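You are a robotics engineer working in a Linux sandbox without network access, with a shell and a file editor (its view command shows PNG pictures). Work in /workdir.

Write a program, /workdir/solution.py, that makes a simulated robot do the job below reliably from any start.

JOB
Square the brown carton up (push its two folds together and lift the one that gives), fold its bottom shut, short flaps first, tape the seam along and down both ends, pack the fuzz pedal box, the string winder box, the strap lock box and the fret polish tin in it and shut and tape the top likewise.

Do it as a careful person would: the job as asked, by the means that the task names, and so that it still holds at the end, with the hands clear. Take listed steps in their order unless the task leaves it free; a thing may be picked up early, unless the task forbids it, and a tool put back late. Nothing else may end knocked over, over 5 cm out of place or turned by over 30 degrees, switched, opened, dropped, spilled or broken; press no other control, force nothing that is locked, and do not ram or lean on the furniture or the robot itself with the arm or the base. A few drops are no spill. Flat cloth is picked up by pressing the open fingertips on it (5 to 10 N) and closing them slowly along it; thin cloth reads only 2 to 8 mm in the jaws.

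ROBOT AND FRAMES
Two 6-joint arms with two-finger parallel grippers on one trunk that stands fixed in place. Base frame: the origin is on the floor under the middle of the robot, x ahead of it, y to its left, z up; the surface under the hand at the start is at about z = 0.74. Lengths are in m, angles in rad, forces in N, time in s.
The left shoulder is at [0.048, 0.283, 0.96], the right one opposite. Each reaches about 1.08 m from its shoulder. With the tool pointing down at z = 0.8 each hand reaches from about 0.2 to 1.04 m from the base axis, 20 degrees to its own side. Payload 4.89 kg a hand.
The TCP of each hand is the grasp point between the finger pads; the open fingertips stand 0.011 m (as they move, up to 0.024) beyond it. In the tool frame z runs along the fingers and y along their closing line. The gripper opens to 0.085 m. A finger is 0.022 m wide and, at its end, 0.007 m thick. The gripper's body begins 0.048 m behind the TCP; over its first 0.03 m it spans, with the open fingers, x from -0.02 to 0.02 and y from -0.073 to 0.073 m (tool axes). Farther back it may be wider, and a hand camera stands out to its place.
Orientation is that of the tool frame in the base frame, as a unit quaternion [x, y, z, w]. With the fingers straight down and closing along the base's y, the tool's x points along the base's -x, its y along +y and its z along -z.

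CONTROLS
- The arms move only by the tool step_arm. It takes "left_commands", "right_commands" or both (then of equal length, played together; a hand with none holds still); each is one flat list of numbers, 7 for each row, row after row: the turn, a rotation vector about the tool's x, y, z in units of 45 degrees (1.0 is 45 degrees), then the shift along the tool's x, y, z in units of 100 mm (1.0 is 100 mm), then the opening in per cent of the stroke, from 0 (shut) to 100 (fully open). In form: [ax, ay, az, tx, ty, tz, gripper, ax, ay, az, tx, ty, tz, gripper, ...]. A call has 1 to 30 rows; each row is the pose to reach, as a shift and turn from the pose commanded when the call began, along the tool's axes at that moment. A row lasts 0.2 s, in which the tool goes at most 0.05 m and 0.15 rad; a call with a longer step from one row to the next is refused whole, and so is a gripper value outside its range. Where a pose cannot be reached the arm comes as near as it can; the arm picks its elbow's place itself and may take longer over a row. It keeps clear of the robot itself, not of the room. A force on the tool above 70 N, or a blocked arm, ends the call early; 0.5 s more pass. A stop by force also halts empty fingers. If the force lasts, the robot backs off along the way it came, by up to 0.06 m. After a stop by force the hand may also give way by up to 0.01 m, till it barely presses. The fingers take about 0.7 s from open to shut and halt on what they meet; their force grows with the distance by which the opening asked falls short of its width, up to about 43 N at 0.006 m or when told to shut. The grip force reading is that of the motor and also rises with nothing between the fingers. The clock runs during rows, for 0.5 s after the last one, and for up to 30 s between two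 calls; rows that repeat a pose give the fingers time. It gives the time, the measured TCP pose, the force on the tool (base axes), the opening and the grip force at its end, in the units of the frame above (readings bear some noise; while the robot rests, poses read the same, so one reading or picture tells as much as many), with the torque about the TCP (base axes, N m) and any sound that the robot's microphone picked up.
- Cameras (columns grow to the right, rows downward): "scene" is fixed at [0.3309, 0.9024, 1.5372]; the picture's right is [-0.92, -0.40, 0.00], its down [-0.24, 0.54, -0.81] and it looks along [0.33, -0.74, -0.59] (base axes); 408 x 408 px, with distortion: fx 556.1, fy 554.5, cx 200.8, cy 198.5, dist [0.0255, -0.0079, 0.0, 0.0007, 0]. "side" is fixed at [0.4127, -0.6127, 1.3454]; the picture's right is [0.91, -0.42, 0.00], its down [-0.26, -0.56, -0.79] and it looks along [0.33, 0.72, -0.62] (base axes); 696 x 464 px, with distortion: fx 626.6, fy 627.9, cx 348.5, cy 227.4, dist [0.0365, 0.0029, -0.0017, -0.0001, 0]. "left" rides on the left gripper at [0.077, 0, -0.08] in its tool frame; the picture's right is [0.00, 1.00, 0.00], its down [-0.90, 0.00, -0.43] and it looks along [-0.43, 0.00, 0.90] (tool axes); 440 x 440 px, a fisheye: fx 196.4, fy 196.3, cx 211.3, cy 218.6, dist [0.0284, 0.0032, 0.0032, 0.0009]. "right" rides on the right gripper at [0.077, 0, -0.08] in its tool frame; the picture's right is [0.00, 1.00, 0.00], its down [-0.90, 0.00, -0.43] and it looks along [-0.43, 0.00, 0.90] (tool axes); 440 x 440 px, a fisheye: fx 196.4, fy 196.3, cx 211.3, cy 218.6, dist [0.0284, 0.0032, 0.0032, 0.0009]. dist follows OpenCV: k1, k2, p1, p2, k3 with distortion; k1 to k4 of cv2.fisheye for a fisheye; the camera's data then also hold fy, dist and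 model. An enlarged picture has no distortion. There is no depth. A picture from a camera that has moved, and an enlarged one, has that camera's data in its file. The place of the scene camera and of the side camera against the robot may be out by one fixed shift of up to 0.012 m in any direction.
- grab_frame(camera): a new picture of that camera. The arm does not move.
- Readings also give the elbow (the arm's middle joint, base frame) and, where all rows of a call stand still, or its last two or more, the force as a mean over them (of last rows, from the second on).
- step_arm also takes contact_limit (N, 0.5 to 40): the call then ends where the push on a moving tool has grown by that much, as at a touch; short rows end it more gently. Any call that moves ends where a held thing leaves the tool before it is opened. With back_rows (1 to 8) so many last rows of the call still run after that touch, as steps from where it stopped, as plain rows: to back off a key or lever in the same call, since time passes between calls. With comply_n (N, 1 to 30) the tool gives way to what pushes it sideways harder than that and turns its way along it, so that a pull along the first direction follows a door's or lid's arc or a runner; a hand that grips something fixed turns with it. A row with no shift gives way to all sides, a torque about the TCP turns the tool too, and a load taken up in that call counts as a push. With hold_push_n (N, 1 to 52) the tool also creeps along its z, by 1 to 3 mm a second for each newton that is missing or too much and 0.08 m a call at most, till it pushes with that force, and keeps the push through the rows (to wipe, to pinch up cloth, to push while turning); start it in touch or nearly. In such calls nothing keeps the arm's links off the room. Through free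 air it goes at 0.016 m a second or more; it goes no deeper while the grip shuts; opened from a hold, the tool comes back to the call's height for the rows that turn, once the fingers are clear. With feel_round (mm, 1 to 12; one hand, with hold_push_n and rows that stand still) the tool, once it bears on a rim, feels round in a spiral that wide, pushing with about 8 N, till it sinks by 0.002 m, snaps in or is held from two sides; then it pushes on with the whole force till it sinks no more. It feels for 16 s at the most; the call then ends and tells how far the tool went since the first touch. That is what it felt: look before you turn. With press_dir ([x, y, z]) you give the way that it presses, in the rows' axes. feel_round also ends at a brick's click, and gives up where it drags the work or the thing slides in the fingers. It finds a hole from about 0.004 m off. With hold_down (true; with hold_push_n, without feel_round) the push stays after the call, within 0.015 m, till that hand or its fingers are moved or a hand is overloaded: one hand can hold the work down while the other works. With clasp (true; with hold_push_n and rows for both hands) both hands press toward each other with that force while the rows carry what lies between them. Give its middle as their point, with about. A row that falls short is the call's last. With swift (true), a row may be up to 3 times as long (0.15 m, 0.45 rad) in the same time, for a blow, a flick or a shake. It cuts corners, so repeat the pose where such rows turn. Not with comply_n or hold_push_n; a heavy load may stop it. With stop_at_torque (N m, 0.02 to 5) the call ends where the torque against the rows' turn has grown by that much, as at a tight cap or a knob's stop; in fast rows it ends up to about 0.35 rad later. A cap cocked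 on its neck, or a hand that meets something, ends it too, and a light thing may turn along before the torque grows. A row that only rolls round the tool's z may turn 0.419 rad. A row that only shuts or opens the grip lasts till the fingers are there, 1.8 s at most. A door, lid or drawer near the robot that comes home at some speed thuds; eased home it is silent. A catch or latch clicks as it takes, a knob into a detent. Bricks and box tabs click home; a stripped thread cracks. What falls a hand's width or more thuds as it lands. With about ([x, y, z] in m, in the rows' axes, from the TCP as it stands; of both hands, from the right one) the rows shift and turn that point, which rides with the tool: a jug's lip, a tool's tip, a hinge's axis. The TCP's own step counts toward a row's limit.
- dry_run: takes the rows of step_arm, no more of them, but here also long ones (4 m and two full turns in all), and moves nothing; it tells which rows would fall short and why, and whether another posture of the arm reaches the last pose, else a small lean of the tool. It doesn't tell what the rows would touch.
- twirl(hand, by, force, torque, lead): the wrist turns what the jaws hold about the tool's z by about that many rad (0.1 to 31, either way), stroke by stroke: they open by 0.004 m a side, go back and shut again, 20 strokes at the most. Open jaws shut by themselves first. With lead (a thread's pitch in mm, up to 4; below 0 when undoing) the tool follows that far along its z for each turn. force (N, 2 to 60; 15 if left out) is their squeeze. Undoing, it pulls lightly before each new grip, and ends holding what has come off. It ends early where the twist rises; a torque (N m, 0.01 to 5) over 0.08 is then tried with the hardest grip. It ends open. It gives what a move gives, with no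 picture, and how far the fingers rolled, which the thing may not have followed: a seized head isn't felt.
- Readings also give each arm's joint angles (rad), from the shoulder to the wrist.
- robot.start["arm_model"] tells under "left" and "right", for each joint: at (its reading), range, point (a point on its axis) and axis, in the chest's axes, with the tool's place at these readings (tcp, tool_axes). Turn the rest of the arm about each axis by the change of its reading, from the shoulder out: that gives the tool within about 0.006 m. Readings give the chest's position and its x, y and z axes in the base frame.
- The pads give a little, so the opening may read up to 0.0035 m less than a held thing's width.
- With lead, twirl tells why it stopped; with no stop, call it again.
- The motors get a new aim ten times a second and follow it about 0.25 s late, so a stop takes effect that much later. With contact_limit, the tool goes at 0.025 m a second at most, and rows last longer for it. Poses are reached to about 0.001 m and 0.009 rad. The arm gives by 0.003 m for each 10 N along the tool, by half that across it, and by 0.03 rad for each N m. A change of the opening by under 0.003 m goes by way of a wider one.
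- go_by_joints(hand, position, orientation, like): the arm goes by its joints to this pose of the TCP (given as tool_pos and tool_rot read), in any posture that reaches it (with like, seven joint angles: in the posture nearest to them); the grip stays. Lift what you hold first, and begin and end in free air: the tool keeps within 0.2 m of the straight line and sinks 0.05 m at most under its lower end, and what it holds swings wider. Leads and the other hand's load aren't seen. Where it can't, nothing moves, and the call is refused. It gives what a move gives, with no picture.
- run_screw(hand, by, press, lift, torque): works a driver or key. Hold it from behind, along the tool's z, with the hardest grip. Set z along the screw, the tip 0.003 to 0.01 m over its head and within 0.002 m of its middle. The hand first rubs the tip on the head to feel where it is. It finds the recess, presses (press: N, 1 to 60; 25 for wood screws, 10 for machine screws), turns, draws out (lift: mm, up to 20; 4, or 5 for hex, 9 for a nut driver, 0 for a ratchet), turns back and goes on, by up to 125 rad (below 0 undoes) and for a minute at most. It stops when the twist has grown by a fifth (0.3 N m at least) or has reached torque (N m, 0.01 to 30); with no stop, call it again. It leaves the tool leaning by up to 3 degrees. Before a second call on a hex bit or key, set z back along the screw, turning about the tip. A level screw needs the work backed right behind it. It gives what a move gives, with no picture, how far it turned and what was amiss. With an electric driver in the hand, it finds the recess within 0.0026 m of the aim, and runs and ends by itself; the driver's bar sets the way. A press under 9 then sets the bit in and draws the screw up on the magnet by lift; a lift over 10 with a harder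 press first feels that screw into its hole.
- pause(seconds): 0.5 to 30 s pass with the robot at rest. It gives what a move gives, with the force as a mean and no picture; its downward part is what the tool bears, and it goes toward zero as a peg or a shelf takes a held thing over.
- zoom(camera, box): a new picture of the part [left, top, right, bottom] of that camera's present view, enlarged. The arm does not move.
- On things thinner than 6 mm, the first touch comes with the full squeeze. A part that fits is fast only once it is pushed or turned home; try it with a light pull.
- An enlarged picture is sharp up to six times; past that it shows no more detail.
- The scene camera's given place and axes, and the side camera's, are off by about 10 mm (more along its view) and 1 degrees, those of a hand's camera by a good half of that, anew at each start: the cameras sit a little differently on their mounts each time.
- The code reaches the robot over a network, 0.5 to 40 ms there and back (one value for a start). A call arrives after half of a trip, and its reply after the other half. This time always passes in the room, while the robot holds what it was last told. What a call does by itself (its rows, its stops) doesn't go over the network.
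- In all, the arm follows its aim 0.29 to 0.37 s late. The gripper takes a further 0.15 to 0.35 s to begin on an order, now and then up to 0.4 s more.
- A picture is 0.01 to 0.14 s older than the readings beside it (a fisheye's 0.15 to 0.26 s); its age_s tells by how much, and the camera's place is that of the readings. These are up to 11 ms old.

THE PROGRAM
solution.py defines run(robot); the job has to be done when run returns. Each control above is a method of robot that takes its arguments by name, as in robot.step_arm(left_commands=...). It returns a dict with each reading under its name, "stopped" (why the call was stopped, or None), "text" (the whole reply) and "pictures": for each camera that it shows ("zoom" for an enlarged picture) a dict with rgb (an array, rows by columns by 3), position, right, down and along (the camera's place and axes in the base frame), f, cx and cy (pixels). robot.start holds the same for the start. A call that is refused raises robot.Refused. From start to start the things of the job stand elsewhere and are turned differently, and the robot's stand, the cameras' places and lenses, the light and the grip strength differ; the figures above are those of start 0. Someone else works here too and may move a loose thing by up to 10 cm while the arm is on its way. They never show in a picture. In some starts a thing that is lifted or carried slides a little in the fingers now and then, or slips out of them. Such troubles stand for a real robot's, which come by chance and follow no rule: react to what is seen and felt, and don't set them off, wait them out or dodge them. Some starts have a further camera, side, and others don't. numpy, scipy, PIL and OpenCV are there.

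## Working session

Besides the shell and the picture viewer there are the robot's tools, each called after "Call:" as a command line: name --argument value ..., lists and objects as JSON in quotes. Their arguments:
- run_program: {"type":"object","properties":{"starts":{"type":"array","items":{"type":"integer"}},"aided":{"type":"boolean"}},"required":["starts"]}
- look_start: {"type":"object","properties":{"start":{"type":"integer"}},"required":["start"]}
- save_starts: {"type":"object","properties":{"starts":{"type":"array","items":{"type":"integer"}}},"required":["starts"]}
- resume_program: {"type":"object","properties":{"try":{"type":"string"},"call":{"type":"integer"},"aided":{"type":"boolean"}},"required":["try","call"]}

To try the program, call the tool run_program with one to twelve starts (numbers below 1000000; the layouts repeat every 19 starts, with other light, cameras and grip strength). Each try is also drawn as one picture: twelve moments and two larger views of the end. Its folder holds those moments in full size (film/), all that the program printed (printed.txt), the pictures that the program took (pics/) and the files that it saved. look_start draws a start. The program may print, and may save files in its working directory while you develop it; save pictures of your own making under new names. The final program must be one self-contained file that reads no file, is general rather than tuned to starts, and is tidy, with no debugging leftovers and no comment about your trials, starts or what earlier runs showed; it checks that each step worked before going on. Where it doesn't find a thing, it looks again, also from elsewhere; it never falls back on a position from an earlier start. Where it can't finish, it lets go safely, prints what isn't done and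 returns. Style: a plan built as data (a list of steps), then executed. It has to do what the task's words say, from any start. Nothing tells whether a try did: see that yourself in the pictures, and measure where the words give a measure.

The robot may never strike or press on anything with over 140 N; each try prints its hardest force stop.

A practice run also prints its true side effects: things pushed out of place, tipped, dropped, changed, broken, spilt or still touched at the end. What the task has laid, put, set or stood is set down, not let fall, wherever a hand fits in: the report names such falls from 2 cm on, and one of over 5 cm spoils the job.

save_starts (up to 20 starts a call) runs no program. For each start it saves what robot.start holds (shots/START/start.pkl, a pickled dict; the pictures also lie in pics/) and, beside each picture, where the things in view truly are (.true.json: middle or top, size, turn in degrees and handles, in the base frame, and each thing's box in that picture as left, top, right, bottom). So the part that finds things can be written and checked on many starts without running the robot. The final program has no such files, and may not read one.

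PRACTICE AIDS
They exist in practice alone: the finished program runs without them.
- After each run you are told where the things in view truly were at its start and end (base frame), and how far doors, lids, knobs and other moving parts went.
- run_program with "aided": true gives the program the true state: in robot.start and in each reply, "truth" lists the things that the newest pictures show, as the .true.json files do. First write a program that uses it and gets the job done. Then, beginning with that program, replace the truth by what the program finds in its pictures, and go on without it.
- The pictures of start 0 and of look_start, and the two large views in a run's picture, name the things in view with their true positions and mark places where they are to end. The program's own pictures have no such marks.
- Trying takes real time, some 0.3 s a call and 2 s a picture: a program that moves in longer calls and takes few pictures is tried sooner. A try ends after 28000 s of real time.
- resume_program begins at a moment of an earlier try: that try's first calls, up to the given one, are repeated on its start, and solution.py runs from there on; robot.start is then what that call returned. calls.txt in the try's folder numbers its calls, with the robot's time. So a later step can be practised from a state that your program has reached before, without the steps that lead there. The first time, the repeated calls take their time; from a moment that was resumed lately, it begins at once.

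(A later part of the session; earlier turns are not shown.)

```bash
cd /workdir && wc -l src/*.py && cat src/d_job.py
```

```text
  302 src/a_base.py
  192 src/b_model.py
  345 src/c_eyes.py
  680 src/d_job.py
 1519 total
# ---------------------------------------------------------------- the job

# From where a camera looks at the carton or at a thing on the bench: first, and if it must look again.
LOOKOUTS = ((-0.12, 0.19, 0.25), (-0.20, 0.14, 0.33), (-0.08, 0.25, 0.37))
OVERLOOKS = ((-0.10, 0.03, 0.26), (-0.20, 0.05, 0.32), (-0.08, 0.15, 0.38))
OVERBEND = 134          # degrees from flat, for walls that spring back to square


class Job:
    """The steps, each with a check that tells whether it worked."""

    def __init__(self, robot):
        self.arms = Arms(robot)
        self.eyes = Eyes(self.arms)
        self.attempt = 0
        self.edge = None            # x of the bench's near edge
        self.lane = None            # y of the free strip between the gun and the things to pack
        self.carton = None          # as last seen, or as it should be by now
        self.earlier = None         # as it stood before a move that has not been checked yet
        self.goal = None            # (x, y, yaw) to which it is being slid
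        self.views = []             # in which it was last seen
        self.calibrated = False
        self.gun = None             # where it was last seen
        self.gun_home = None        # where it lay when it was first taken
        self.grasp = GUN_GRASP      # the right hand's pose on the gun
        self.handle = None          # how the handle's end looked to that hand's camera as it took hold
        self.seam = None            # the top of the carton, as felt with the roller
        self.unrolled = False       # whether tape was heard to unroll on the far wall, which no camera sees
        self.items = {}             # by name, the things to pack as they were last seen on the bench
        self.packed = {}            # and as they lie in the carton, or should by now
        self.carried = None         # the pose in which the left hand took the thing that it carries

    # ---- getting about

    def route(self, hand, goal):
        """Poses that lead to the goal over the top of the carton."""
        level = BENCH + max(0.13, self.carton.height() + 0.06)
        ends = (self.arms.aim[hand], goal)
        return [drawn_in(hand, raised(T, max(0, level - T[2, 3]))) for T in ends] + [goal]

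    def go(self, left=None, right=None, grips=None):
        goals = {h: self.route(h, T) for h, T in zip(HANDS, (left, right)) if T is not None}
        self.arms.travel(**goals, grips=grips)

    def lookout(self, hand, offset=LOOKOUTS[0]):
        """Where a hand has the carton in its camera's view."""
        target = np.array([*self.carton.frame()[:2, 3], BENCH + self.carton.height() - 0.05])
        return drawn_in(hand, self.eyes.facing(target, target + np.multiply(offset, [1, SIDE[hand], 1])))

    def aside(self, hand):
        """Where a hand waits while the other works on the carton."""
        return shift(-0.03, 0.15 * SIDE[hand], 0) @ self.lookout(hand)

    def bring_over(self, hand, point, offset):
        """Bring a camera over a point, and the other hand out of its way."""
        eye = point + np.multiply(offset, [1, SIDE[hand], 1])
        eye[2] = max(eye[2], BENCH + self.carton.height() + 0.13 * (abs(eye[1] - self.carton.y) < 0.22))
        self.go(**{h: drawn_in(h, self.eyes.facing(point, eye)) if h == hand else self.aside(h) for h in HANDS})

    def look_at(self, hand, point, offset, margin):
        self.bring_over(hand, point, offset)
        return self.eyes.picture(hand, [point], margin)

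    def inspect(self, hands=HANDS):
        """Find the carton again, from elsewhere if need be."""
        guesses = [c for c in (self.carton, self.earlier) if c]
        for k, offset in enumerate(LOOKOUTS):
            self.go(**{h: self.lookout(h, offset) for h in hands})
            self.views = [self.eyes.picture(h, self.carton.solids(), 0.025 + 0.08 * k) for h in hands]
            share, seen = max(self.eyes.carton(guess, self.views) for guess in guesses)
            if DEBUG: seen_carton(self, share, seen)
            near = min(np.hypot(seen.x - guess.x, seen.y - guess.y) for guess in guesses) < 0.2
            if share > 0.5 and near and min(view.shows(seen.solids()) for view in self.views) > 0.85:
                self.carton, self.earlier = seen, None
                return seen
        raise Lost("the carton is not to be seen as it should be")

    def let_go(self):
        """Set down what the hands hold and draw them back into the free."""
        arms = self.arms
        if self.holds_gun():
            arms.nudge("right", 0, 0, 0.08, speed=0.05)
            self.put_gun_back()
        elif "right" in arms.holding:
            arms.fingers("right", 30)
        if "left" in arms.holding:
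            arms.nudge("left", 0, 0, max(0, BENCH + 0.2 - arms.aim["left"][2, 3]))
            self.go(left=raised(self.carried, 0.02))
            arms.touch("left", raised(self.carried, -0.005), 2)
            arms.fingers("left", min(100, (arms.gap("left") + 0.014) / STROKE))
        arms.move(**{h: drawn_in(h, backed(arms.aim[h], 0.04)) for h in HANDS}, speed=0.05)
        if self.carton:
            self.go(**{h: self.lookout(h) for h in HANDS})

    # ---- finding the things

    def survey(self):
        arms, eyes, views = self.arms, self.eyes, []
        eye_x, eye_z, spread = ((0.55, 1.2, 0), (0.62, 1.16, 0.08), (0.45, 1.25, -0.05))[self.attempt]
        middles = {"left": np.array([0.78, 0.05 + spread, BENCH]), "right": np.array([0.78, -0.3 - spread, BENCH])}
        arms.travel(**{h: drawn_in(h, eyes.facing(p, [eye_x, 1.4 * p[1] + 0.1, eye_z])) for h, p in middles.items()})
        for hand, middle in middles.items():
            views.append(eyes.picture(hand, [middle], 0.36))
            eyes.balance(views[-1], [(x, y, BENCH) for x in np.arange(0.6, 0.9, 0.005) for y in np.arange(-0.5, 0.1, 0.005)])
        self.carton = eyes.flat_carton(views, (0.75, -0.2), 0.4) or self.carton
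        gun = eyes.gun(views, (0.85, -0.45), 0.4)
        if gun is not None:
            self.gun, self.lane = gun, gun[1, 3] + 0.333
            self.edge = eyes.bench_edge(views[1], gun[1, 3] + 0.05) or self.edge
        if DEBUG: seen_bench(self)

    def has_seen_bench(self):
        return bool(self.carton and self.edge)

    def calibrate(self):
        """Learn how the hand cameras sit from several views of the flat carton."""
        middle, views = self.carton.frame()[:3, 3], []
        self.go(**{h: self.lookout(h, LOOKOUTS[2]) for h in HANDS})
        for hand in HANDS:
            s = SIDE[hand]
            for offset, camera in (([-0.22, 0.05 * s, 0.24], 180), ([-0.03, 0.20 * s, 0.23], 75 * s),
                                   ([-0.12, -0.04 * s, 0.27], -100 * s)):
                self.go(**{hand: drawn_in(hand, self.eyes.facing(middle, middle + offset, camera))})
                views.append(self.eyes.picture(hand, self.carton.solids(), 0.1 if self.attempt else 0.025))
            self.go(**{hand: self.lookout(hand, LOOKOUTS[2])})
        flat = self.eyes.calibrate(self.carton, views)
        self.calibrated, self.carton = flat is not None, flat or self.carton
        if DEBUG: seen_carton(self, 1, self.carton, 'calibrate')

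    def is_calibrated(self):
        return self.calibrated

    # ---- squaring up

    def draw_clear(self):
        """Slide the flat carton to where both hands have room at its folds."""
        self.goal = (self.edge + 0.07, self.lane, 0)
        arms, flat, goal = self.arms, self.carton.base(), on_bench(*self.goal)
        tips = {}
        for hand, y in zip(HANDS, (0.05, -0.16)):
            toward = azimuth(shoulder(hand) - at(flat, [0, y, 0]))
            tips[hand] = easiest(hand, [[F @ place([0, y, 0.012], upright(180, lean, toward), [0, 0, tip(0)])
                                         for F in (flat, goal)] for lean in (0, 10, 20, 30)])
        self.go(**{h: raised(tips[h][0], 0.015) for h in HANDS}, grips=dict.fromkeys(HANDS, 0))
        for hand in HANDS:
            if not arms.touch(hand, raised(tips[hand][0], -0.014)):
                raise Trouble("the fingers did not meet the flat carton")
            arms.nudge(hand, 0, 0, -0.003, speed=0.02)
        arms.must(**{h: [blend(flat, goal, s) @ inv(flat) @ arms.aim[h] for s in (0.33, 0.67, 1)] for h in HANDS},
                  speed=0.05, rest=2)
        self.earlier, self.carton = self.carton, Carton("side", *self.goal, self.carton.skew)

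    def is_in_place(self):
        c, (x, y, yaw) = self.inspect(), self.goal
        return np.hypot(c.x - x, c.y - y) < 0.02 and abs(c.yaw - yaw) < 7

    def go_to_folds(self, left, right):
        """Lower the hands beside the two folds. On a second go, first brush aside what may lie at the left one."""
        if self.attempt:
            sweep = [raised(fold_stop(self.carton.base(), 0, inside), z) for inside, z in ((.024, .06), (.024, .018), (-.035, .018))]
            self.go(left=sweep[0], grips={"left": 45})
            self.arms.ease(left=sweep[1:] + sweep[:1])
        self.go(raised(left, 0.05), raised(right, 0.05), grips={"left": 40, "right": 30})
        self.arms.ease(left, right, rest=2)

    def part_layers(self):
        """Push the two folds together and lift the right one, which is the one that gives."""
        arms, flat, harder = self.arms, self.carton.base(), 0.0015 * self.attempt
        self.go_to_folds(fold_stop(flat, 8, -0.008), fold_lift(flat, 2, -0.01))
        arc = [(opened, push + harder) for opened, push in ((2, .005), (9.5, .005), (9.5, .008), (18, .006), (30, .003))]
        arms.must(left=[fold_stop(flat, 8, push) for _, push in arc], right=[fold_lift(flat, *a) for a in arc],
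                  speed=0.015, rest=2)
        arc = ((38, 0.003), (45, 0.002), (35, -0.002), (25, -0.004), (15, -0.008), (15, -0.015))
        arms.must(left=[fold_stop(flat, 8, push) for push in (0.002, 0.002, 0, 0, 0, -0.008)],
                  right=[fold_lift(flat, *a) for a in arc], speed=0.035)
        self.carton = self.carton._replace(skew=75)

    def is_parted(self):
        return self.inspect().skew < 83

    def raise_walls(self):
        """Push the right fold on till the walls stand, and bend them well past square, as they spring back."""
        arms, flat, rest = self.arms, self.carton.base(), 90 - self.carton.skew
        if rest < 70:
            self.go_to_folds(fold_stop(flat, 24, -0.01), fold_push(flat, rest, -0.012))
            room = np.clip(self.lane - 0.02 - self.carton.y, -0.03, 0)
            slid = {a: flat @ shift(0, room * ramp(a, rest + 15, rest + 55), 0) for a in np.linspace(rest, 97, 12)}
            arms.must(left=[fold_stop(F, 24, np.interp(a, [25, 70], [0.003, -0.002])) for a, F in slid.items()],
                      right=[fold_push(F, a, np.interp(a, [80, 97], [0.004, 0.008])) for a, F in slid.items()],
                      speed=0.04, rest=2)
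            flat, rest = slid[97], 97
            clear = shift(0, 0.012, 0.004) @ arms.aim["left"]
            arms.travel(left=[clear, shift(0, 0.02, 0.06) @ clear, shift(0, 0.08, 0) @ self.aside("left")])
        else:
            self.go(shift(0, 0.08, 0) @ self.aside("left"), raised(fold_push(flat, rest, -0.012), 0.02), grips={"right": 30})
            arms.ease(right=fold_push(flat, rest, -0.012))
        self.carton = self.carton._replace(x=flat[0, 3], y=flat[1, 3], skew=0)
        arms.must(right=[fold_push(flat, a, 0.008) for a in np.linspace(rest, OVERBEND + self.attempt, 10)], speed=0.04, rest=30)
        if DEBUG: note([t['now'] for t in arms.reply.get('truth', []) if 'wall' in t['name']])
        arms.must(right=[fold_push(flat, a, np.interp(a, [80, 130], [-0.01, 0])) for a in range(130, 70, -8)], speed=0.06)

    def is_square(self):
        return abs(self.inspect().skew) < 4 + 2 * self.attempt

    # ---- turning the carton

    def tip_over(self, stance):
        """Clasp the carton's sides and tip its near end up by a quarter turn."""
        arms, c = self.arms, self.carton
        start, after = c.frame(), (self.edge + 0.11, self.lane)
        half = (LENGTH if c.stance == "side" else WIDTH) / 2 + CARD
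        grip = shift(start[:3, 3]) @ turn(Z, c.yaw) @ shift(-0.02 * (c.stance == "end"), 0, 0.02 * (c.stance == "side"))
        corners, carried = at(inv(start), np.vstack(c.solids())), {}
        for s in np.linspace(0, 1, 9):
            T = turn(Z, -c.yaw * s) @ turn(grip[:3, 1], 90 * s) @ shift(-start[:3, 3]) @ start
            x, y = start[:2, 3] * (1 - s) + np.array(after) * s
            carried[s] = shift(x, y, BENCH + 0.012 - at(T, corners)[:, 2].min()) @ T @ inv(start) @ grip

        def hands(frames, squeeze):
            """The hands start steep, which keeps the forearms high, and lean out as they need more reach."""
            return {h: [F @ clasp(h, half, 30 + {"left": 22, "right": 14}[h] * s, squeeze) for s, F in frames] for h in HANDS}

        wide = hands([(0, grip)], -0.018)
        self.go(**{h: shift(0, 0.02 * SIDE[h], 0.05) @ wide[h][0] for h in HANDS}, grips=dict.fromkeys(HANDS, 60))
        arms.ease(**wide)
        arms.must(**hands([(0, grip)], 0.005), speed=0.03, rest=3)
        if min(SIDE[h] * arms.force(h)[1] for h in HANDS) < 4:
            raise Trouble("the hands did not get hold of the carton")
        self.earlier, self.carton = c, Carton(stance, *after, -90 * (stance == "flaps"))
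        arms.must(**hands(carried.items(), 0.005), rate=0.3, rest=2)
        down = raised(carried[1], -0.014)
        arms.must(**hands([(1, down)], 0.005), speed=0.02, rest=2)
        arms.must(**{h: hands([(1, down)], -0.012)[h] + hands([(1, raised(down, 0.04))], -0.04)[h] for h in HANDS}, speed=0.05)

    def stands_on(self, stance):
        return self.inspect().stance == stance

    def slide_to(self, x, y, yaw):
        """Pinch the upright long flap on the right and slide the carton by it.

        In a long turn the other side lags behind; a last stroke along the flap sets the carton square again.
        """
        arms, c = self.arms, self.carton
        self.goal, goal, options = (x, y, yaw), on_bench(x, y, yaw), []
        short = goal @ shift(-0.042 * ramp(yaw - c.yaw, 10, 50), 0, 0)
        for camera, lean in product((-90, 90), (0, 15, 30)):
            pinch = inv(c.base()) @ c.crease("right") @ turn(Y, -c.right) @ place(
                [0, 0, FLAP - 0.012], upright(camera, lean, -90))
            options.append([blend(c.base(), short, s) @ pinch for s in np.linspace(0, 1, 7)] + [goal @ pinch])
        way = easiest("right", options)
        self.go(self.aside("left"), raised(way[0], 0.05), grips={"right": 45})
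        arms.ease(right=way[0])
        arms.take("right", CARD)
        self.earlier, self.carton = c, c._replace(x=x, y=y, yaw=yaw)
        arms.must(right=[raised(T, 0.002) for T in way] + way[-1:], speed=0.06, rate=0.4, rest=2)
        arms.fingers("right", 30)
        arms.nudge("right", 0, 0, 0.05)
< truncated lines 264-405 >
...f.seam) @ self.arms.pose("right") @ inv(self.grasp), ROLLER) - ROLLER_RADIUS * normal
        error = normal * ((contact - [x, 0, z]) @ normal)
        self.seam = self.seam @ shift(error)
        self.arms.aim["right"] = self.gun_at(*(contact - error)[::2], facing, lead, newtons)
        if DEBUG: note('settle', fm(error*1000,1))

    def tape(self):
        """Lay one strip up the far wall, along the seam and down the near wall, and cut it."""
        if self.attempt:
            self.let_go()
            self.take_gun()
        arms, top, gun, wall = self.arms, self.carton.top(), self.gun_at, LENGTH / 2 + CARD
        self.seam, self.unrolled = top, False
        over, on = easiest("left", [[raised(straddle(top, lean), z) for z in (0.075, 0)] for lean in (35, 45, 55)])
        self.go(left=over, grips={"left": 68})
        arms.must(left=on, speed=0.04)
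        arms.lean_on("left", 24)
        above = gun(wall + 0.018, 0.05, 0, 13, 0)
        arms.travel(right=[drawn_in("right", raised(arms.aim["right"], BENCH + 0.28 - arms.aim["right"][2, 3])),
                           shift(0, -0.1, 0) @ above, above, gun(wall + 0.014, -0.05, 0, 13, 0)])
        if not arms.touch("right", gun(wall - 0.012, -0.05, 0, 13, 0), 2.5):
            raise Trouble("the roller did not meet the far wall")
        self.settle(wall, 0, 0, 13, 1)
        arms.heard = ""
        self.roll((wall, -0.05, 0, 13, 6), rest=8)
        self.roll((wall, -0.012, 0, 15, 6), 0.012, 2)
        self.unrolled = "rip" in arms.heard
        arms.must(right=[gun(wall, -0.003, 0, 17, 5), gun(wall - 0.002, -0.002, 45, 18, 5), gun(wall - 0.012, 0, 90, 18, 5)],
                  speed=0.012, rate=0.2, rest=2)
        self.roll((wall - 0.012, 0, 90, 18, 8), rest=3)
        self.roll((0.05, 0, 90, 5, 8))
        self.roll((0, 0, 90, 0, 8), rest=4)
        self.settle(0, 0, 90, 0, 8)
        *way, side = easiest("left", [[shift(0, y, z) @ beside_seam(top, lean) for y, z in ((0.03, 0.04), (0, 0.012), (0, 0))]
                                      for lean in (45, 53, 61)])
        arms.must(left=shift(-0.01, 0, 0.035) @ arms.aim["left"], speed=0.05)
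        arms.travel(left=[shift(-0.04, 0.1, 0.02) @ arms.aim["left"], *way], grips={"left": 0})
        arms.must(left=side, speed=0.03)
        arms.lean_on("left", 24)
        self.roll((-0.05, 0, 90, 10, 8))
        self.roll((-0.092, 0, 90, 26, 8), 0.025, 2)
        arms.must(right=[gun(-wall - 0.003, 0, 90, 30, 5), gun(-wall - 0.003, 0, 135, 38, 2),
                         gun(-wall - 0.003, -0.002, 180, 48, 0), gun(-wall - 0.002, -0.009, 180, 56, 0)], speed=0.03, rate=0.2)
        self.roll((-wall, -0.009, 180, 56, 6), rest=8)
        self.roll((-wall, -0.056, 180, 56, 6), 0.012, 2)
        self.carton = self.carton._replace(near=90, far=90, left=90, right=90)
        arms.heard = ""
        for lead in (48, 44, 41, 38, 35, 32):
            blade = max(0, 0.0256 * cos(lead) - 0.0118 * sin(lead) - ROLLER_RADIUS)
            arms.must(right=gun(-wall - blade, -0.056, 180, lead, 3), rate=0.2, rest=2)
            if "snap" in arms.heard:
                break
        arms.must(right=[gun(-wall - 0.035, -0.056, 180, 45, 0), gun(-wall - 0.05, 0.06, 180, 30, 0)], speed=0.08)
        arms.travel(left=shift(0, 0.02, 0.05) @ arms.aim["left"], right=shift(0, -0.15, 0) @ arms.aim["right"])

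    def is_taped(self):
        """Whether tape is seen along the seam and down the near wall; glare may hide it from one place."""
        carton = self.inspect(["left"])
        covered = self.eyes.taped(carton, self.views[0])
        if not covered.all():
            covered |= self.eyes.taped(carton, self.look_at("left", at(carton.top(), [-0.05, 0, 0]), (-0.24, 0.06, 0.2), 0.16))
        return self.unrolled and covered[:20].mean() > 0.85 and covered[20:].mean() > 0.6 and "snap" in self.arms.heard

    # ---- packing

    def find_items(self):
        """Look over the bench to the left of the carton."""
        middle, margin = np.array([self.edge + 0.2, self.lane + 0.29, BENCH]), 0.17 + 0.03 * self.attempt
        self.bring_over("left", middle, OVERLOOKS[(self.attempt + 1) % 3])
        views = [self.eyes.picture("left", [middle + [x, 0, 0]], margin) for x in (-0.09, 0.09)]
        for item in ITEMS:
            seen = self.eyes.item(item, views, middle, margin + 0.09, self.carton.solids())
            if seen:
                self.items[item.name] = seen
        if DEBUG: seen_bench(self)

    def has_seen_items(self):
        return len(self.items) == len(ITEMS)

    def find(self, item):
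        """A thing as it lies on the bench, where it was last seen or on the way from there to the carton; or None."""
        last, carton = self.items[item.name].pose[:3, 3], self.carton.base()[:3, 3]
        for share, offset, within in ((0, 0, 0.13), (0, 1, 0.2), (0.5, 2, 0.22), (1, 0, 0.28)):
            near = last + share * (carton - last)
            view = self.look_at("left", near, OVERLOOKS[offset], within)
            seen = self.eyes.item(item, [view], near, within, self.carton.solids())
            if DEBUG: seen_item(self, item, seen)
            if seen:
                self.items[item.name] = seen
                return seen
        return None

    def make_way(self, item):
        """Slide the carton to the right if the hand has no room to take a thing that lies beside it."""
        c = self.carton
        for y in c.y - np.array([0, 0.04, 0.08, 0.12]):
            grasp, _ = packing_poses(item, c._replace(y=y))
            if room_beside(c._replace(y=y), grasp) > 0.005:
                if y < c.y:
                    self.slide_to(c.x, y, 0)
                    self.inspect()
                return

    def pack(self, wanted):
        arms, item = self.arms, self.find(wanted)
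        if not item:
            raise Lost("the %s is not to be seen" % wanted.name)
        self.packed.pop(item.name, None)
        self.make_way(item)
        (grasp, way), width = packing_poses(item, self.carton), item.size[1]
        self.go(left=backed(grasp, 0.06), grips={"left": (width + 0.018) / STROKE})
        view = self.eyes.picture("left", item_solids(item, item.pose), 0.1)
        again = self.eyes.item(item, [view], item.pose[:3, 3], 0.15, self.carton.solids())
        if DEBUG: seen_item(self, item, again)
        if again and apart(again.pose, item.pose)[0] > 0.007:
            self.items[item.name] = again
            raise Trouble("the %s has been moved" % item.name)
        arms.ease(left=grasp)
        arms.take("left", width)
        self.carried = grasp
        arms.must(left=raised(grasp, 0.05), speed=0.08)
        self.packed[item.name] = item._replace(pose=self.carton.base() @ shift(item.x, KNUCKLES * sin(item.tilt), 0))
        self.go(left=way[0])
        arms.ease(left=way[1:3], limit=5)
        if self.attempt < 2:        # the last time, it is set down on whatever lies in its place
            arms.ease(left=way[3])
        arms.touch("left", raised(way[-1], -0.02), 2)
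        arms.fingers("left", (width + 0.006) / STROKE)
        self.withdraw(way, item.tilt)

    def withdraw(self, way, tilt):
        """Take the empty hand out of the carton; if that hangs on it, go back and stand the hand up a little."""
        arms, low = self.arms, self.arms.aim["left"]
        for less in (0, 4, 8):
            loose = shift(low[:3, 3]) @ turn(self.carton.base()[:3, 0], -np.sign(tilt) * less) @ shift(-low[:3, 3]) @ low
            arms.must(left=[low, loose, raised(loose, 0.03)], speed=0.05, rest=5)
            if arms.force("left")[2] > -0.9:
                return arms.must(left=way[1::-1], speed=0.07)
        arms.must(left=low, speed=0.05)
        raise Lost("the left hand does not come free of the carton")

    def is_packed(self, item):
        """Whether a thing is seen in the carton; or, as glare may hide it, went in and is nowhere on the bench."""
        middle, row = at(self.inspect(["left"]).base(), [item.x / 2, 0, 0]), np.sign(item.tilt)
        for offset in ((-0.02, -0.02 * row, 0.35), (-2 * item.x, -0.03 * row, 0.35), (-0.02, -0.1 * row, 0.35)):
            view = self.look_at("left", middle, offset, 0.14)
            inside = self.eyes.item(item, [view], middle, 0.12, packed=True)
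            if DEBUG: seen_item(self, item, inside, 'inside')
            if inside and (np.abs(at(inv(self.carton.base()), inside.pose[:3, 3])[:2]) < [LENGTH / 2, WIDTH / 2]).all():
                self.packed[item.name] = inside
                return True
        if item.name not in self.packed or self.find(item):
            return False
        print("The %s is not seen in the carton, but went there and is nowhere on the bench." % item.name)
        return True

    def push_aside(self, item):
        """Push a packed thing to the wall on its side with shut fingertips, to make room beside it."""
        arms, floor, item, side = self.arms, self.carton.floor(), self.packed[item.name], np.sign(item.tilt)
        (x, y, _), (_, width, height) = at(inv(floor), item.pose[:3, 3]), item.size
        start, end, low = side * y - width / 2 - 0.02, WIDTH / 2 - width - 0.011, height - 0.014
        marks = ((0, 0.17), (0, 0.08), (start, height + 0.015), (start, low), (end, low), (end - 0.004, height + 0.015))
        way = easiest("left", [[floor @ shift(x, side * y, z) @ turn(X, np.degrees(side * y / KNUCKLES))
                                @ place([off, 0, 0], attitude, [0, 0, tip(0)]) for y, z in marks]
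                               for _, attitude, off in reaching_in(item)])
        self.go(left=way[0], grips={"left": 0})
        arms.must(left=way[1:3], speed=0.07, rest=2)
        arms.ease(left=way[3:5], rest=2)
        arms.must(left=[way[5], way[1], way[0]], speed=0.07)

    def is_aside(self, item):
        """Whether it lies along its wall. If it will not go there, the next thing is set on it."""
        if not self.is_packed(item):
            raise Lost("the %s is no longer in the carton" % item.name)
        item = self.packed[item.name]
        y = at(inv(self.carton.base()), item.pose[:3, 3])[1]
        return np.sign(item.tilt) * y > (WIDTH - item.size[1]) / 2 - 0.008 or self.attempt > 0


def reaching_in(item):
    """Ways for the left hand to get to an item's place, its camera toward the carton's middle.

    Each is a lean, the attitude, and how far beyond the item's middle the fingers keep so as to clear the near flap.
    """
    if item.x > 0:
        return [(lean, upright(180, lean), 0) for lean in (12, 18, 24)]
    return [(lean, upright(0, lean, 180), max(0, -0.043 + 0.14 * sin(lean) - item.x)) for lean in (0, 5)[:2 - item.round]]


def packing_poses(item, carton):
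    """Where the left hand takes an item, and the way on which it lowers it into its corner.

    The knuckles only just fit between the long flaps, so the hand keeps them in the middle
    and tilts to bring the item to its side. An item that lies far off is taken a little askew.
    """
    length, width, height = item.size
    floor = carton.floor()
    tips = max(0.009, height - 0.02)
    tilted = floor @ shift(item.x, (tips + KNUCKLES) * sin(item.tilt), 0.01 + width / 2 * abs(sin(item.tilt))) @ turn(X, item.tilt)
    options = []
    for (lean, attitude, off), roll, pitch in product(reaching_in(item), (0, -11, 11), (0, -12, 12, -24, 24)):
        hold = place([off, 0, tips + 0.011 * sin(lean)], attitude, [0, 0, tip(55)])
        askew = shift(off, 0, tips) @ turn(X, roll) @ turn(Y, pitch) @ shift(-off, 0, -tips) @ hold
        way = [floor @ shift(item.x, 0, z) @ hold for z in (0.18, 0.08)]
        way += [raised(tilted @ hold, z + length / 2 * sin(abs(pitch))) for z in (0.035, 0)]
        for yaw in range(0, 360, 20 if item.round else 180):
            grasp = item.pose @ turn(Z, yaw) @ shift(0, 0, 0.02 * sin(abs(roll))) @ askew
            poses = [grasp, backed(grasp, 0.06)] + way
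            cramped = min(room_beside(carton, T) for T in poses[:2]) < 0.005
            options.append((cramped, 1.5 * abs(roll) + abs(pitch) + lean / 3, poses))
    grasp, _, *way = easiest("left", [poses for *_, poses in sorted(options, key=lambda option: option[:2])])
    return grasp, way


# ---------------------------------------------------------------- the plan: (what, step, check, arguments...)

def shutting(end):
    return [
        ("turn the carton for taping its " + end, Job.set_for_taping, Job.is_in_place),
        ("fold the far short flap of the " + end, Job.fold_short, Job.is_folded, "far"),
        ("fold the near short flap of the " + end, Job.fold_short, Job.is_folded, "near"),
        ("fold the long flaps of the " + end, Job.fold_long, Job.are_long_flaps_in),
        ("take the tape gun for the " + end, Job.take_gun, Job.holds_gun),
        ("tape the " + end, Job.tape, Job.is_taped),
        ("put the tape gun back after the " + end, Job.put_gun_back, Job.is_gun_down),
    ]


def packing(first, beside):
    return [
        ("pack the " + first.name, Job.pack, Job.is_packed, first),
        ("make room beside the " + first.name, Job.push_aside, Job.is_aside, first),
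        ("pack the " + beside.name, Job.pack, Job.is_packed, beside),
    ]


PLAN = [
    ("find the carton and the tape gun", Job.survey, Job.has_seen_bench),
    ("see how the cameras sit", Job.calibrate, Job.is_calibrated),
    ("slide the flat carton into the clear", Job.draw_clear, Job.is_in_place),
    ("push its folds together and lift the one that gives", Job.part_layers, Job.is_parted),
    ("square the carton up", Job.raise_walls, Job.is_square),
    ("stand it bottom up", Job.tip_over, Job.stands_on, "flaps"),
    *shutting("bottom"),
    ("tip the carton on its end", Job.tip_over, Job.stands_on, "end"),
    ("tip it on its bottom", Job.tip_over, Job.stands_on, "bottom"),
    ("find the things to pack", Job.find_items, Job.has_seen_items),
    ("slide the carton toward them", Job.set_for_packing, Job.is_in_place),
    *packing(*ITEMS[:2]),
    *packing(*ITEMS[2:]),
    *shutting("top"),
]


def carry_out(job, what, step, check, *args):
    """Do a step till its check says that it worked, three times at the most."""
    for job.attempt in range(3):
        try:
            step(job, *args)
        except (Trouble, job.arms.robot.Refused) as trouble:
            print("%s: %s" % (what, trouble))
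            job.let_go()
        if check(job, *args):
            return
    raise Trouble("it did not work in three goes")


def run(robot):
    job = Job(robot)
    for k, entry in enumerate(PLAN):
        try:
            carry_out(job, *entry)
        except (Trouble, Lost, robot.Refused) as trouble:
            print("Stopped at '%s': %s." % (entry[0], trouble))
            print("Not done: " + "; ".join(what for what, *_ in PLAN[k:]) + ".")
            break
    else:
        print("The carton is packed, shut and taped.")
    try:
        job.let_go()
    except (Trouble, robot.Refused) as trouble:
        print("The hands could not be drawn clear: %s." % trouble)
```

```bash
cd /workdir && sed -n 262,410p src/d_job.py
```

```text
            top = Carton(self.carton.stance, *goal).top()
            return min(0.012, slack("left", straddle(top, 45)), slack("left", beside_seam(top, 50)), *(
                slack("right", top @ gun_on(*station, 0) @ GUN_GRASP)
                for station in ((0.125, 0.05, 0, 13), (-0.11, -0.03, 180, 56), (-0.14, -0.056, 180, 45))))

        goals = product((0, 0.025), (0.125, 0.135, 0.145), (-13, -18, -23))
        self.slide_to(*max(((self.edge + x, self.lane + y, yaw) for y, x, yaw in goals), key=room))

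    def set_for_packing(self):
        room = min(item.pose[1, 3] - item.size[0] / 2 for item in self.items.values()) - WIDTH / 2 - 0.045
        self.slide_to(np.clip(0.67, self.edge + 0.05, self.edge + 0.1), np.clip(room, self.lane, self.lane + 0.08), 0)

    # ---- folding

    def ride(self, hand, name, end, attitudes, hold, by_edge=True):
        """Fold a flap in along its arc, taking it by its edge or else from well outside."""
        crease, first = self.carton.crease(name), min(getattr(self.carton, name), 2) if by_edge else -20
        ways = [[riding(crease, a, attitude(a), hold, by_edge) for a in np.linspace(first, end, 17)] for attitude in attitudes]
        above, *way = easiest(hand, [[backed(way[0], 0.02)] + way for way in ways])
        self.go(**{hand: above}, grips={hand: 0})
        if by_edge:
            self.arms.touch(hand, backed(way[0], -0.006))
        self.arms.must(**{hand: way}, speed=0.04, rest=2)

    def fold_short(self, name):
        """Fold a short flap in well past level, as it springs back."""
        self.go(left=self.aside("left"))
        self.ride("right", name, 120, [lambda a, k=k: upright(180 * (name == "far"), k) for k in (5, 15, 25)], 0.05)
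        self.carton = self.carton._replace(**{name: 61}, skew=0)
        self.arms.nudge("right", 0, 0, 0.08)

    def is_folded(self, name):
        fold = self.eyes.fold(self.inspect(), name, self.views)
        if DEBUG: note('fold', name, fold)
        return fold > 50

    def fold_long(self):
        """Keep the short flaps down with two spread fingers, and bring the long ones over them."""
        arms = self.arms
        spread = self.carton.top() @ place([0, -0.04, -0.004], upright(-90), [0, 0, tip(100)])
        self.go(self.aside("left"), raised(spread, 0.06), grips={"right": 100})
        arms.must(right=raised(spread, -0.003), speed=0.04, rest=2)
        self.ride("left", "left", 90, [lambda a, k=k: turn(X, -k) @ upright(0, np.interp(a, [0, 55], [20, 35]))
                                       for k in (0, 10, 20, 30)], 0.04)
        arms.lean_on("left", 12)
        arms.nudge("right", 0, 0, 0.11)
        self.ride("right", "right", 90, [lambda a, k=k: turn(X, k) @ upright(0, np.interp(a, [0, 55], [20, 35]))
                                         for k in (0, 10, 20)], 0.055, by_edge=False)
        self.carton = self.carton._replace(near=88, far=88, left=52, right=44)
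        arms.must(**{h: shift(0, 0.04 * SIDE[h], 0.06) @ arms.aim[h] for h in HANDS}, speed=0.05)

    def are_long_flaps_in(self):
        c = self.inspect()
        if DEBUG: note('fold', [self.eyes.fold(c, name, self.views) for name in HANDS])
        return all(self.eyes.fold(c, name, self.views) > 30 for name in HANDS)

    # ---- taping

    def find_gun(self):
        for k, offset in enumerate(OVERLOOKS):
            middle = at(self.gun, [0.07, 0, 0])
            view = self.look_at("right", middle, np.multiply(offset, [1, 0.5, 1.08]), 0.25 if k else 0.17)
            gun = self.eyes.gun([view], middle, 0.3)
            if DEBUG: seen_gun(self, gun)
            if gun is not None:
                self.gun = gun
                return gun
        raise Lost("the tape gun is not to be seen")

    def lift_gun(self):
        arms, gun = self.arms, self.find_gun()
        grasp = (gun if gun[2, 2] > 0 else gun @ turn(X, 180)) @ GUN_GRASP
        if self.gun_home is None:
            self.gun_home = gun
        self.go(right=backed(grasp, 0.07), grips={"right": 80})
        arms.ease(right=grasp)
        arms.take("right", HANDLE_WIDTH)
        self.grasp, self.handle = GUN_GRASP, self.eyes.handle_end()
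        arms.must(right=raised(grasp, 0.06), speed=0.06, rest=4)
        if DEBUG: note('gun torque', fm(np.array(arms.reply['right_ft_torque']) @ gun[:3, :3], 2))

    def change_sides(self, grasps=(turn(X, 180) @ GUN_GRASP, GUN_GRASP)):
        """Have the left hand hold the gun by its roll and turn it, so that the right one gets it from the other side."""
        arms, options = self.arms, []
        for camera in (0, 180):
            on_roll = shift(HUB[0], HUB[1] + 0.04, 0) @ axes(X, Z) @ turn(Z, camera)
            guns = [shift(0.55, -0.05, 1.17) @ turn(X, 45) @ turn(Y, 90 + 45 * np.sign(g[2, 2])) @ shift(-on_roll[:3, 3]) for g in grasps]
            options.append([gun @ on_roll for gun in guns])
        lefts, rights = easiest("left", options), [gun @ grasp for gun, grasp in zip(guns, grasps)]
        arms.travel(left=shift(0, 0.1, 0) @ backed(lefts[0], 0.08), grips={"left": 100})
        arms.travel(right=[drawn_in("right", raised(arms.aim["right"], 0.25)), rights[0]])
        arms.must(left=backed(lefts[0], 0.06))
        arms.ease(left=lefts[0])
        arms.take("left", ROLL_WIDTH)
        arms.fingers("right", 80)
        arms.must(right=backed(rights[0], 0.15))
        arms.must(left=lefts[1], right=backed(rights[1], 0.15))
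        arms.must(right=backed(rights[1], 0.06))
        arms.ease(right=rights[1])
        arms.take("right", HANDLE_WIDTH)
        arms.fingers("left", 100)
        arms.must(left=backed(lefts[1], 0.1))
        arms.travel(left=self.aside("left"))

    def take_gun(self):
        self.lift_gun()
        if self.gun[2, 2] < 0:
            self.change_sides()
            self.put_gun_back()
            self.lift_gun()

    def holds_gun(self):
        return self.arms.holding.get("right", 0) > HANDLE_WIDTH / 2

    def put_gun_back(self):
        arms, grasp = self.arms, self.gun_home @ self.grasp
        arms.travel(right=[raised(grasp, 0.25), raised(grasp, 0.03)])
        arms.touch("right", raised(grasp, -0.008), 3)
        arms.fingers("right", 70)
        self.gun = self.gun_home
        arms.must(right=backed(arms.aim["right"], 0.07), rest=3)

    def is_gun_down(self):
        return not self.holds_gun() and self.arms.gap("right") > 2 * HANDLE_WIDTH

    def gun_at(self, *station):
        return self.seam @ gun_on(*station) @ self.grasp

    def roll(self, station, speed=0.02, rest=0):
        """Roll the gun to a station on one face of the carton, keeping up its push."""
        facing, _, newtons = station[2:]
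        self.arms.rub("right", self.gun_at(*station), self.seam[:3, :3] @ [-cos(facing), 0, -sin(facing)], newtons, speed, rest)
        if DEBUG: note('roller', fm(at(inv(self.seam) @ self.arms.pose('right') @ inv(self.grasp), ROLLER)*1000,1))

    def settle(self, x, z, facing, lead, newtons):
        """The roller bears on the face through (x, z): take that face's place from where the roller is."""
        normal = np.array([cos(facing), 0, sin(facing)])
        contact = at(inv(self.seam) @ self.arms.pose("right") @ inv(self.grasp), ROLLER) - ROLLER_RADIUS * normal
        error = normal * ((contact - [x, 0, z]) @ normal)
        self.seam = self.seam @ shift(error)
        self.arms.aim["right"] = self.gun_at(*(contact - error)[::2], facing, lead, newtons)
        if DEBUG: note('settle', fm(error*1000,1))

    def tape(self):
        """Lay one strip up the far wall, along the seam and down the near wall, and cut it."""
        if self.attempt:
            self.let_go()
            self.take_gun()
        arms, top, gun, wall = self.arms, self.carton.top(), self.gun_at, LENGTH / 2 + CARD
```

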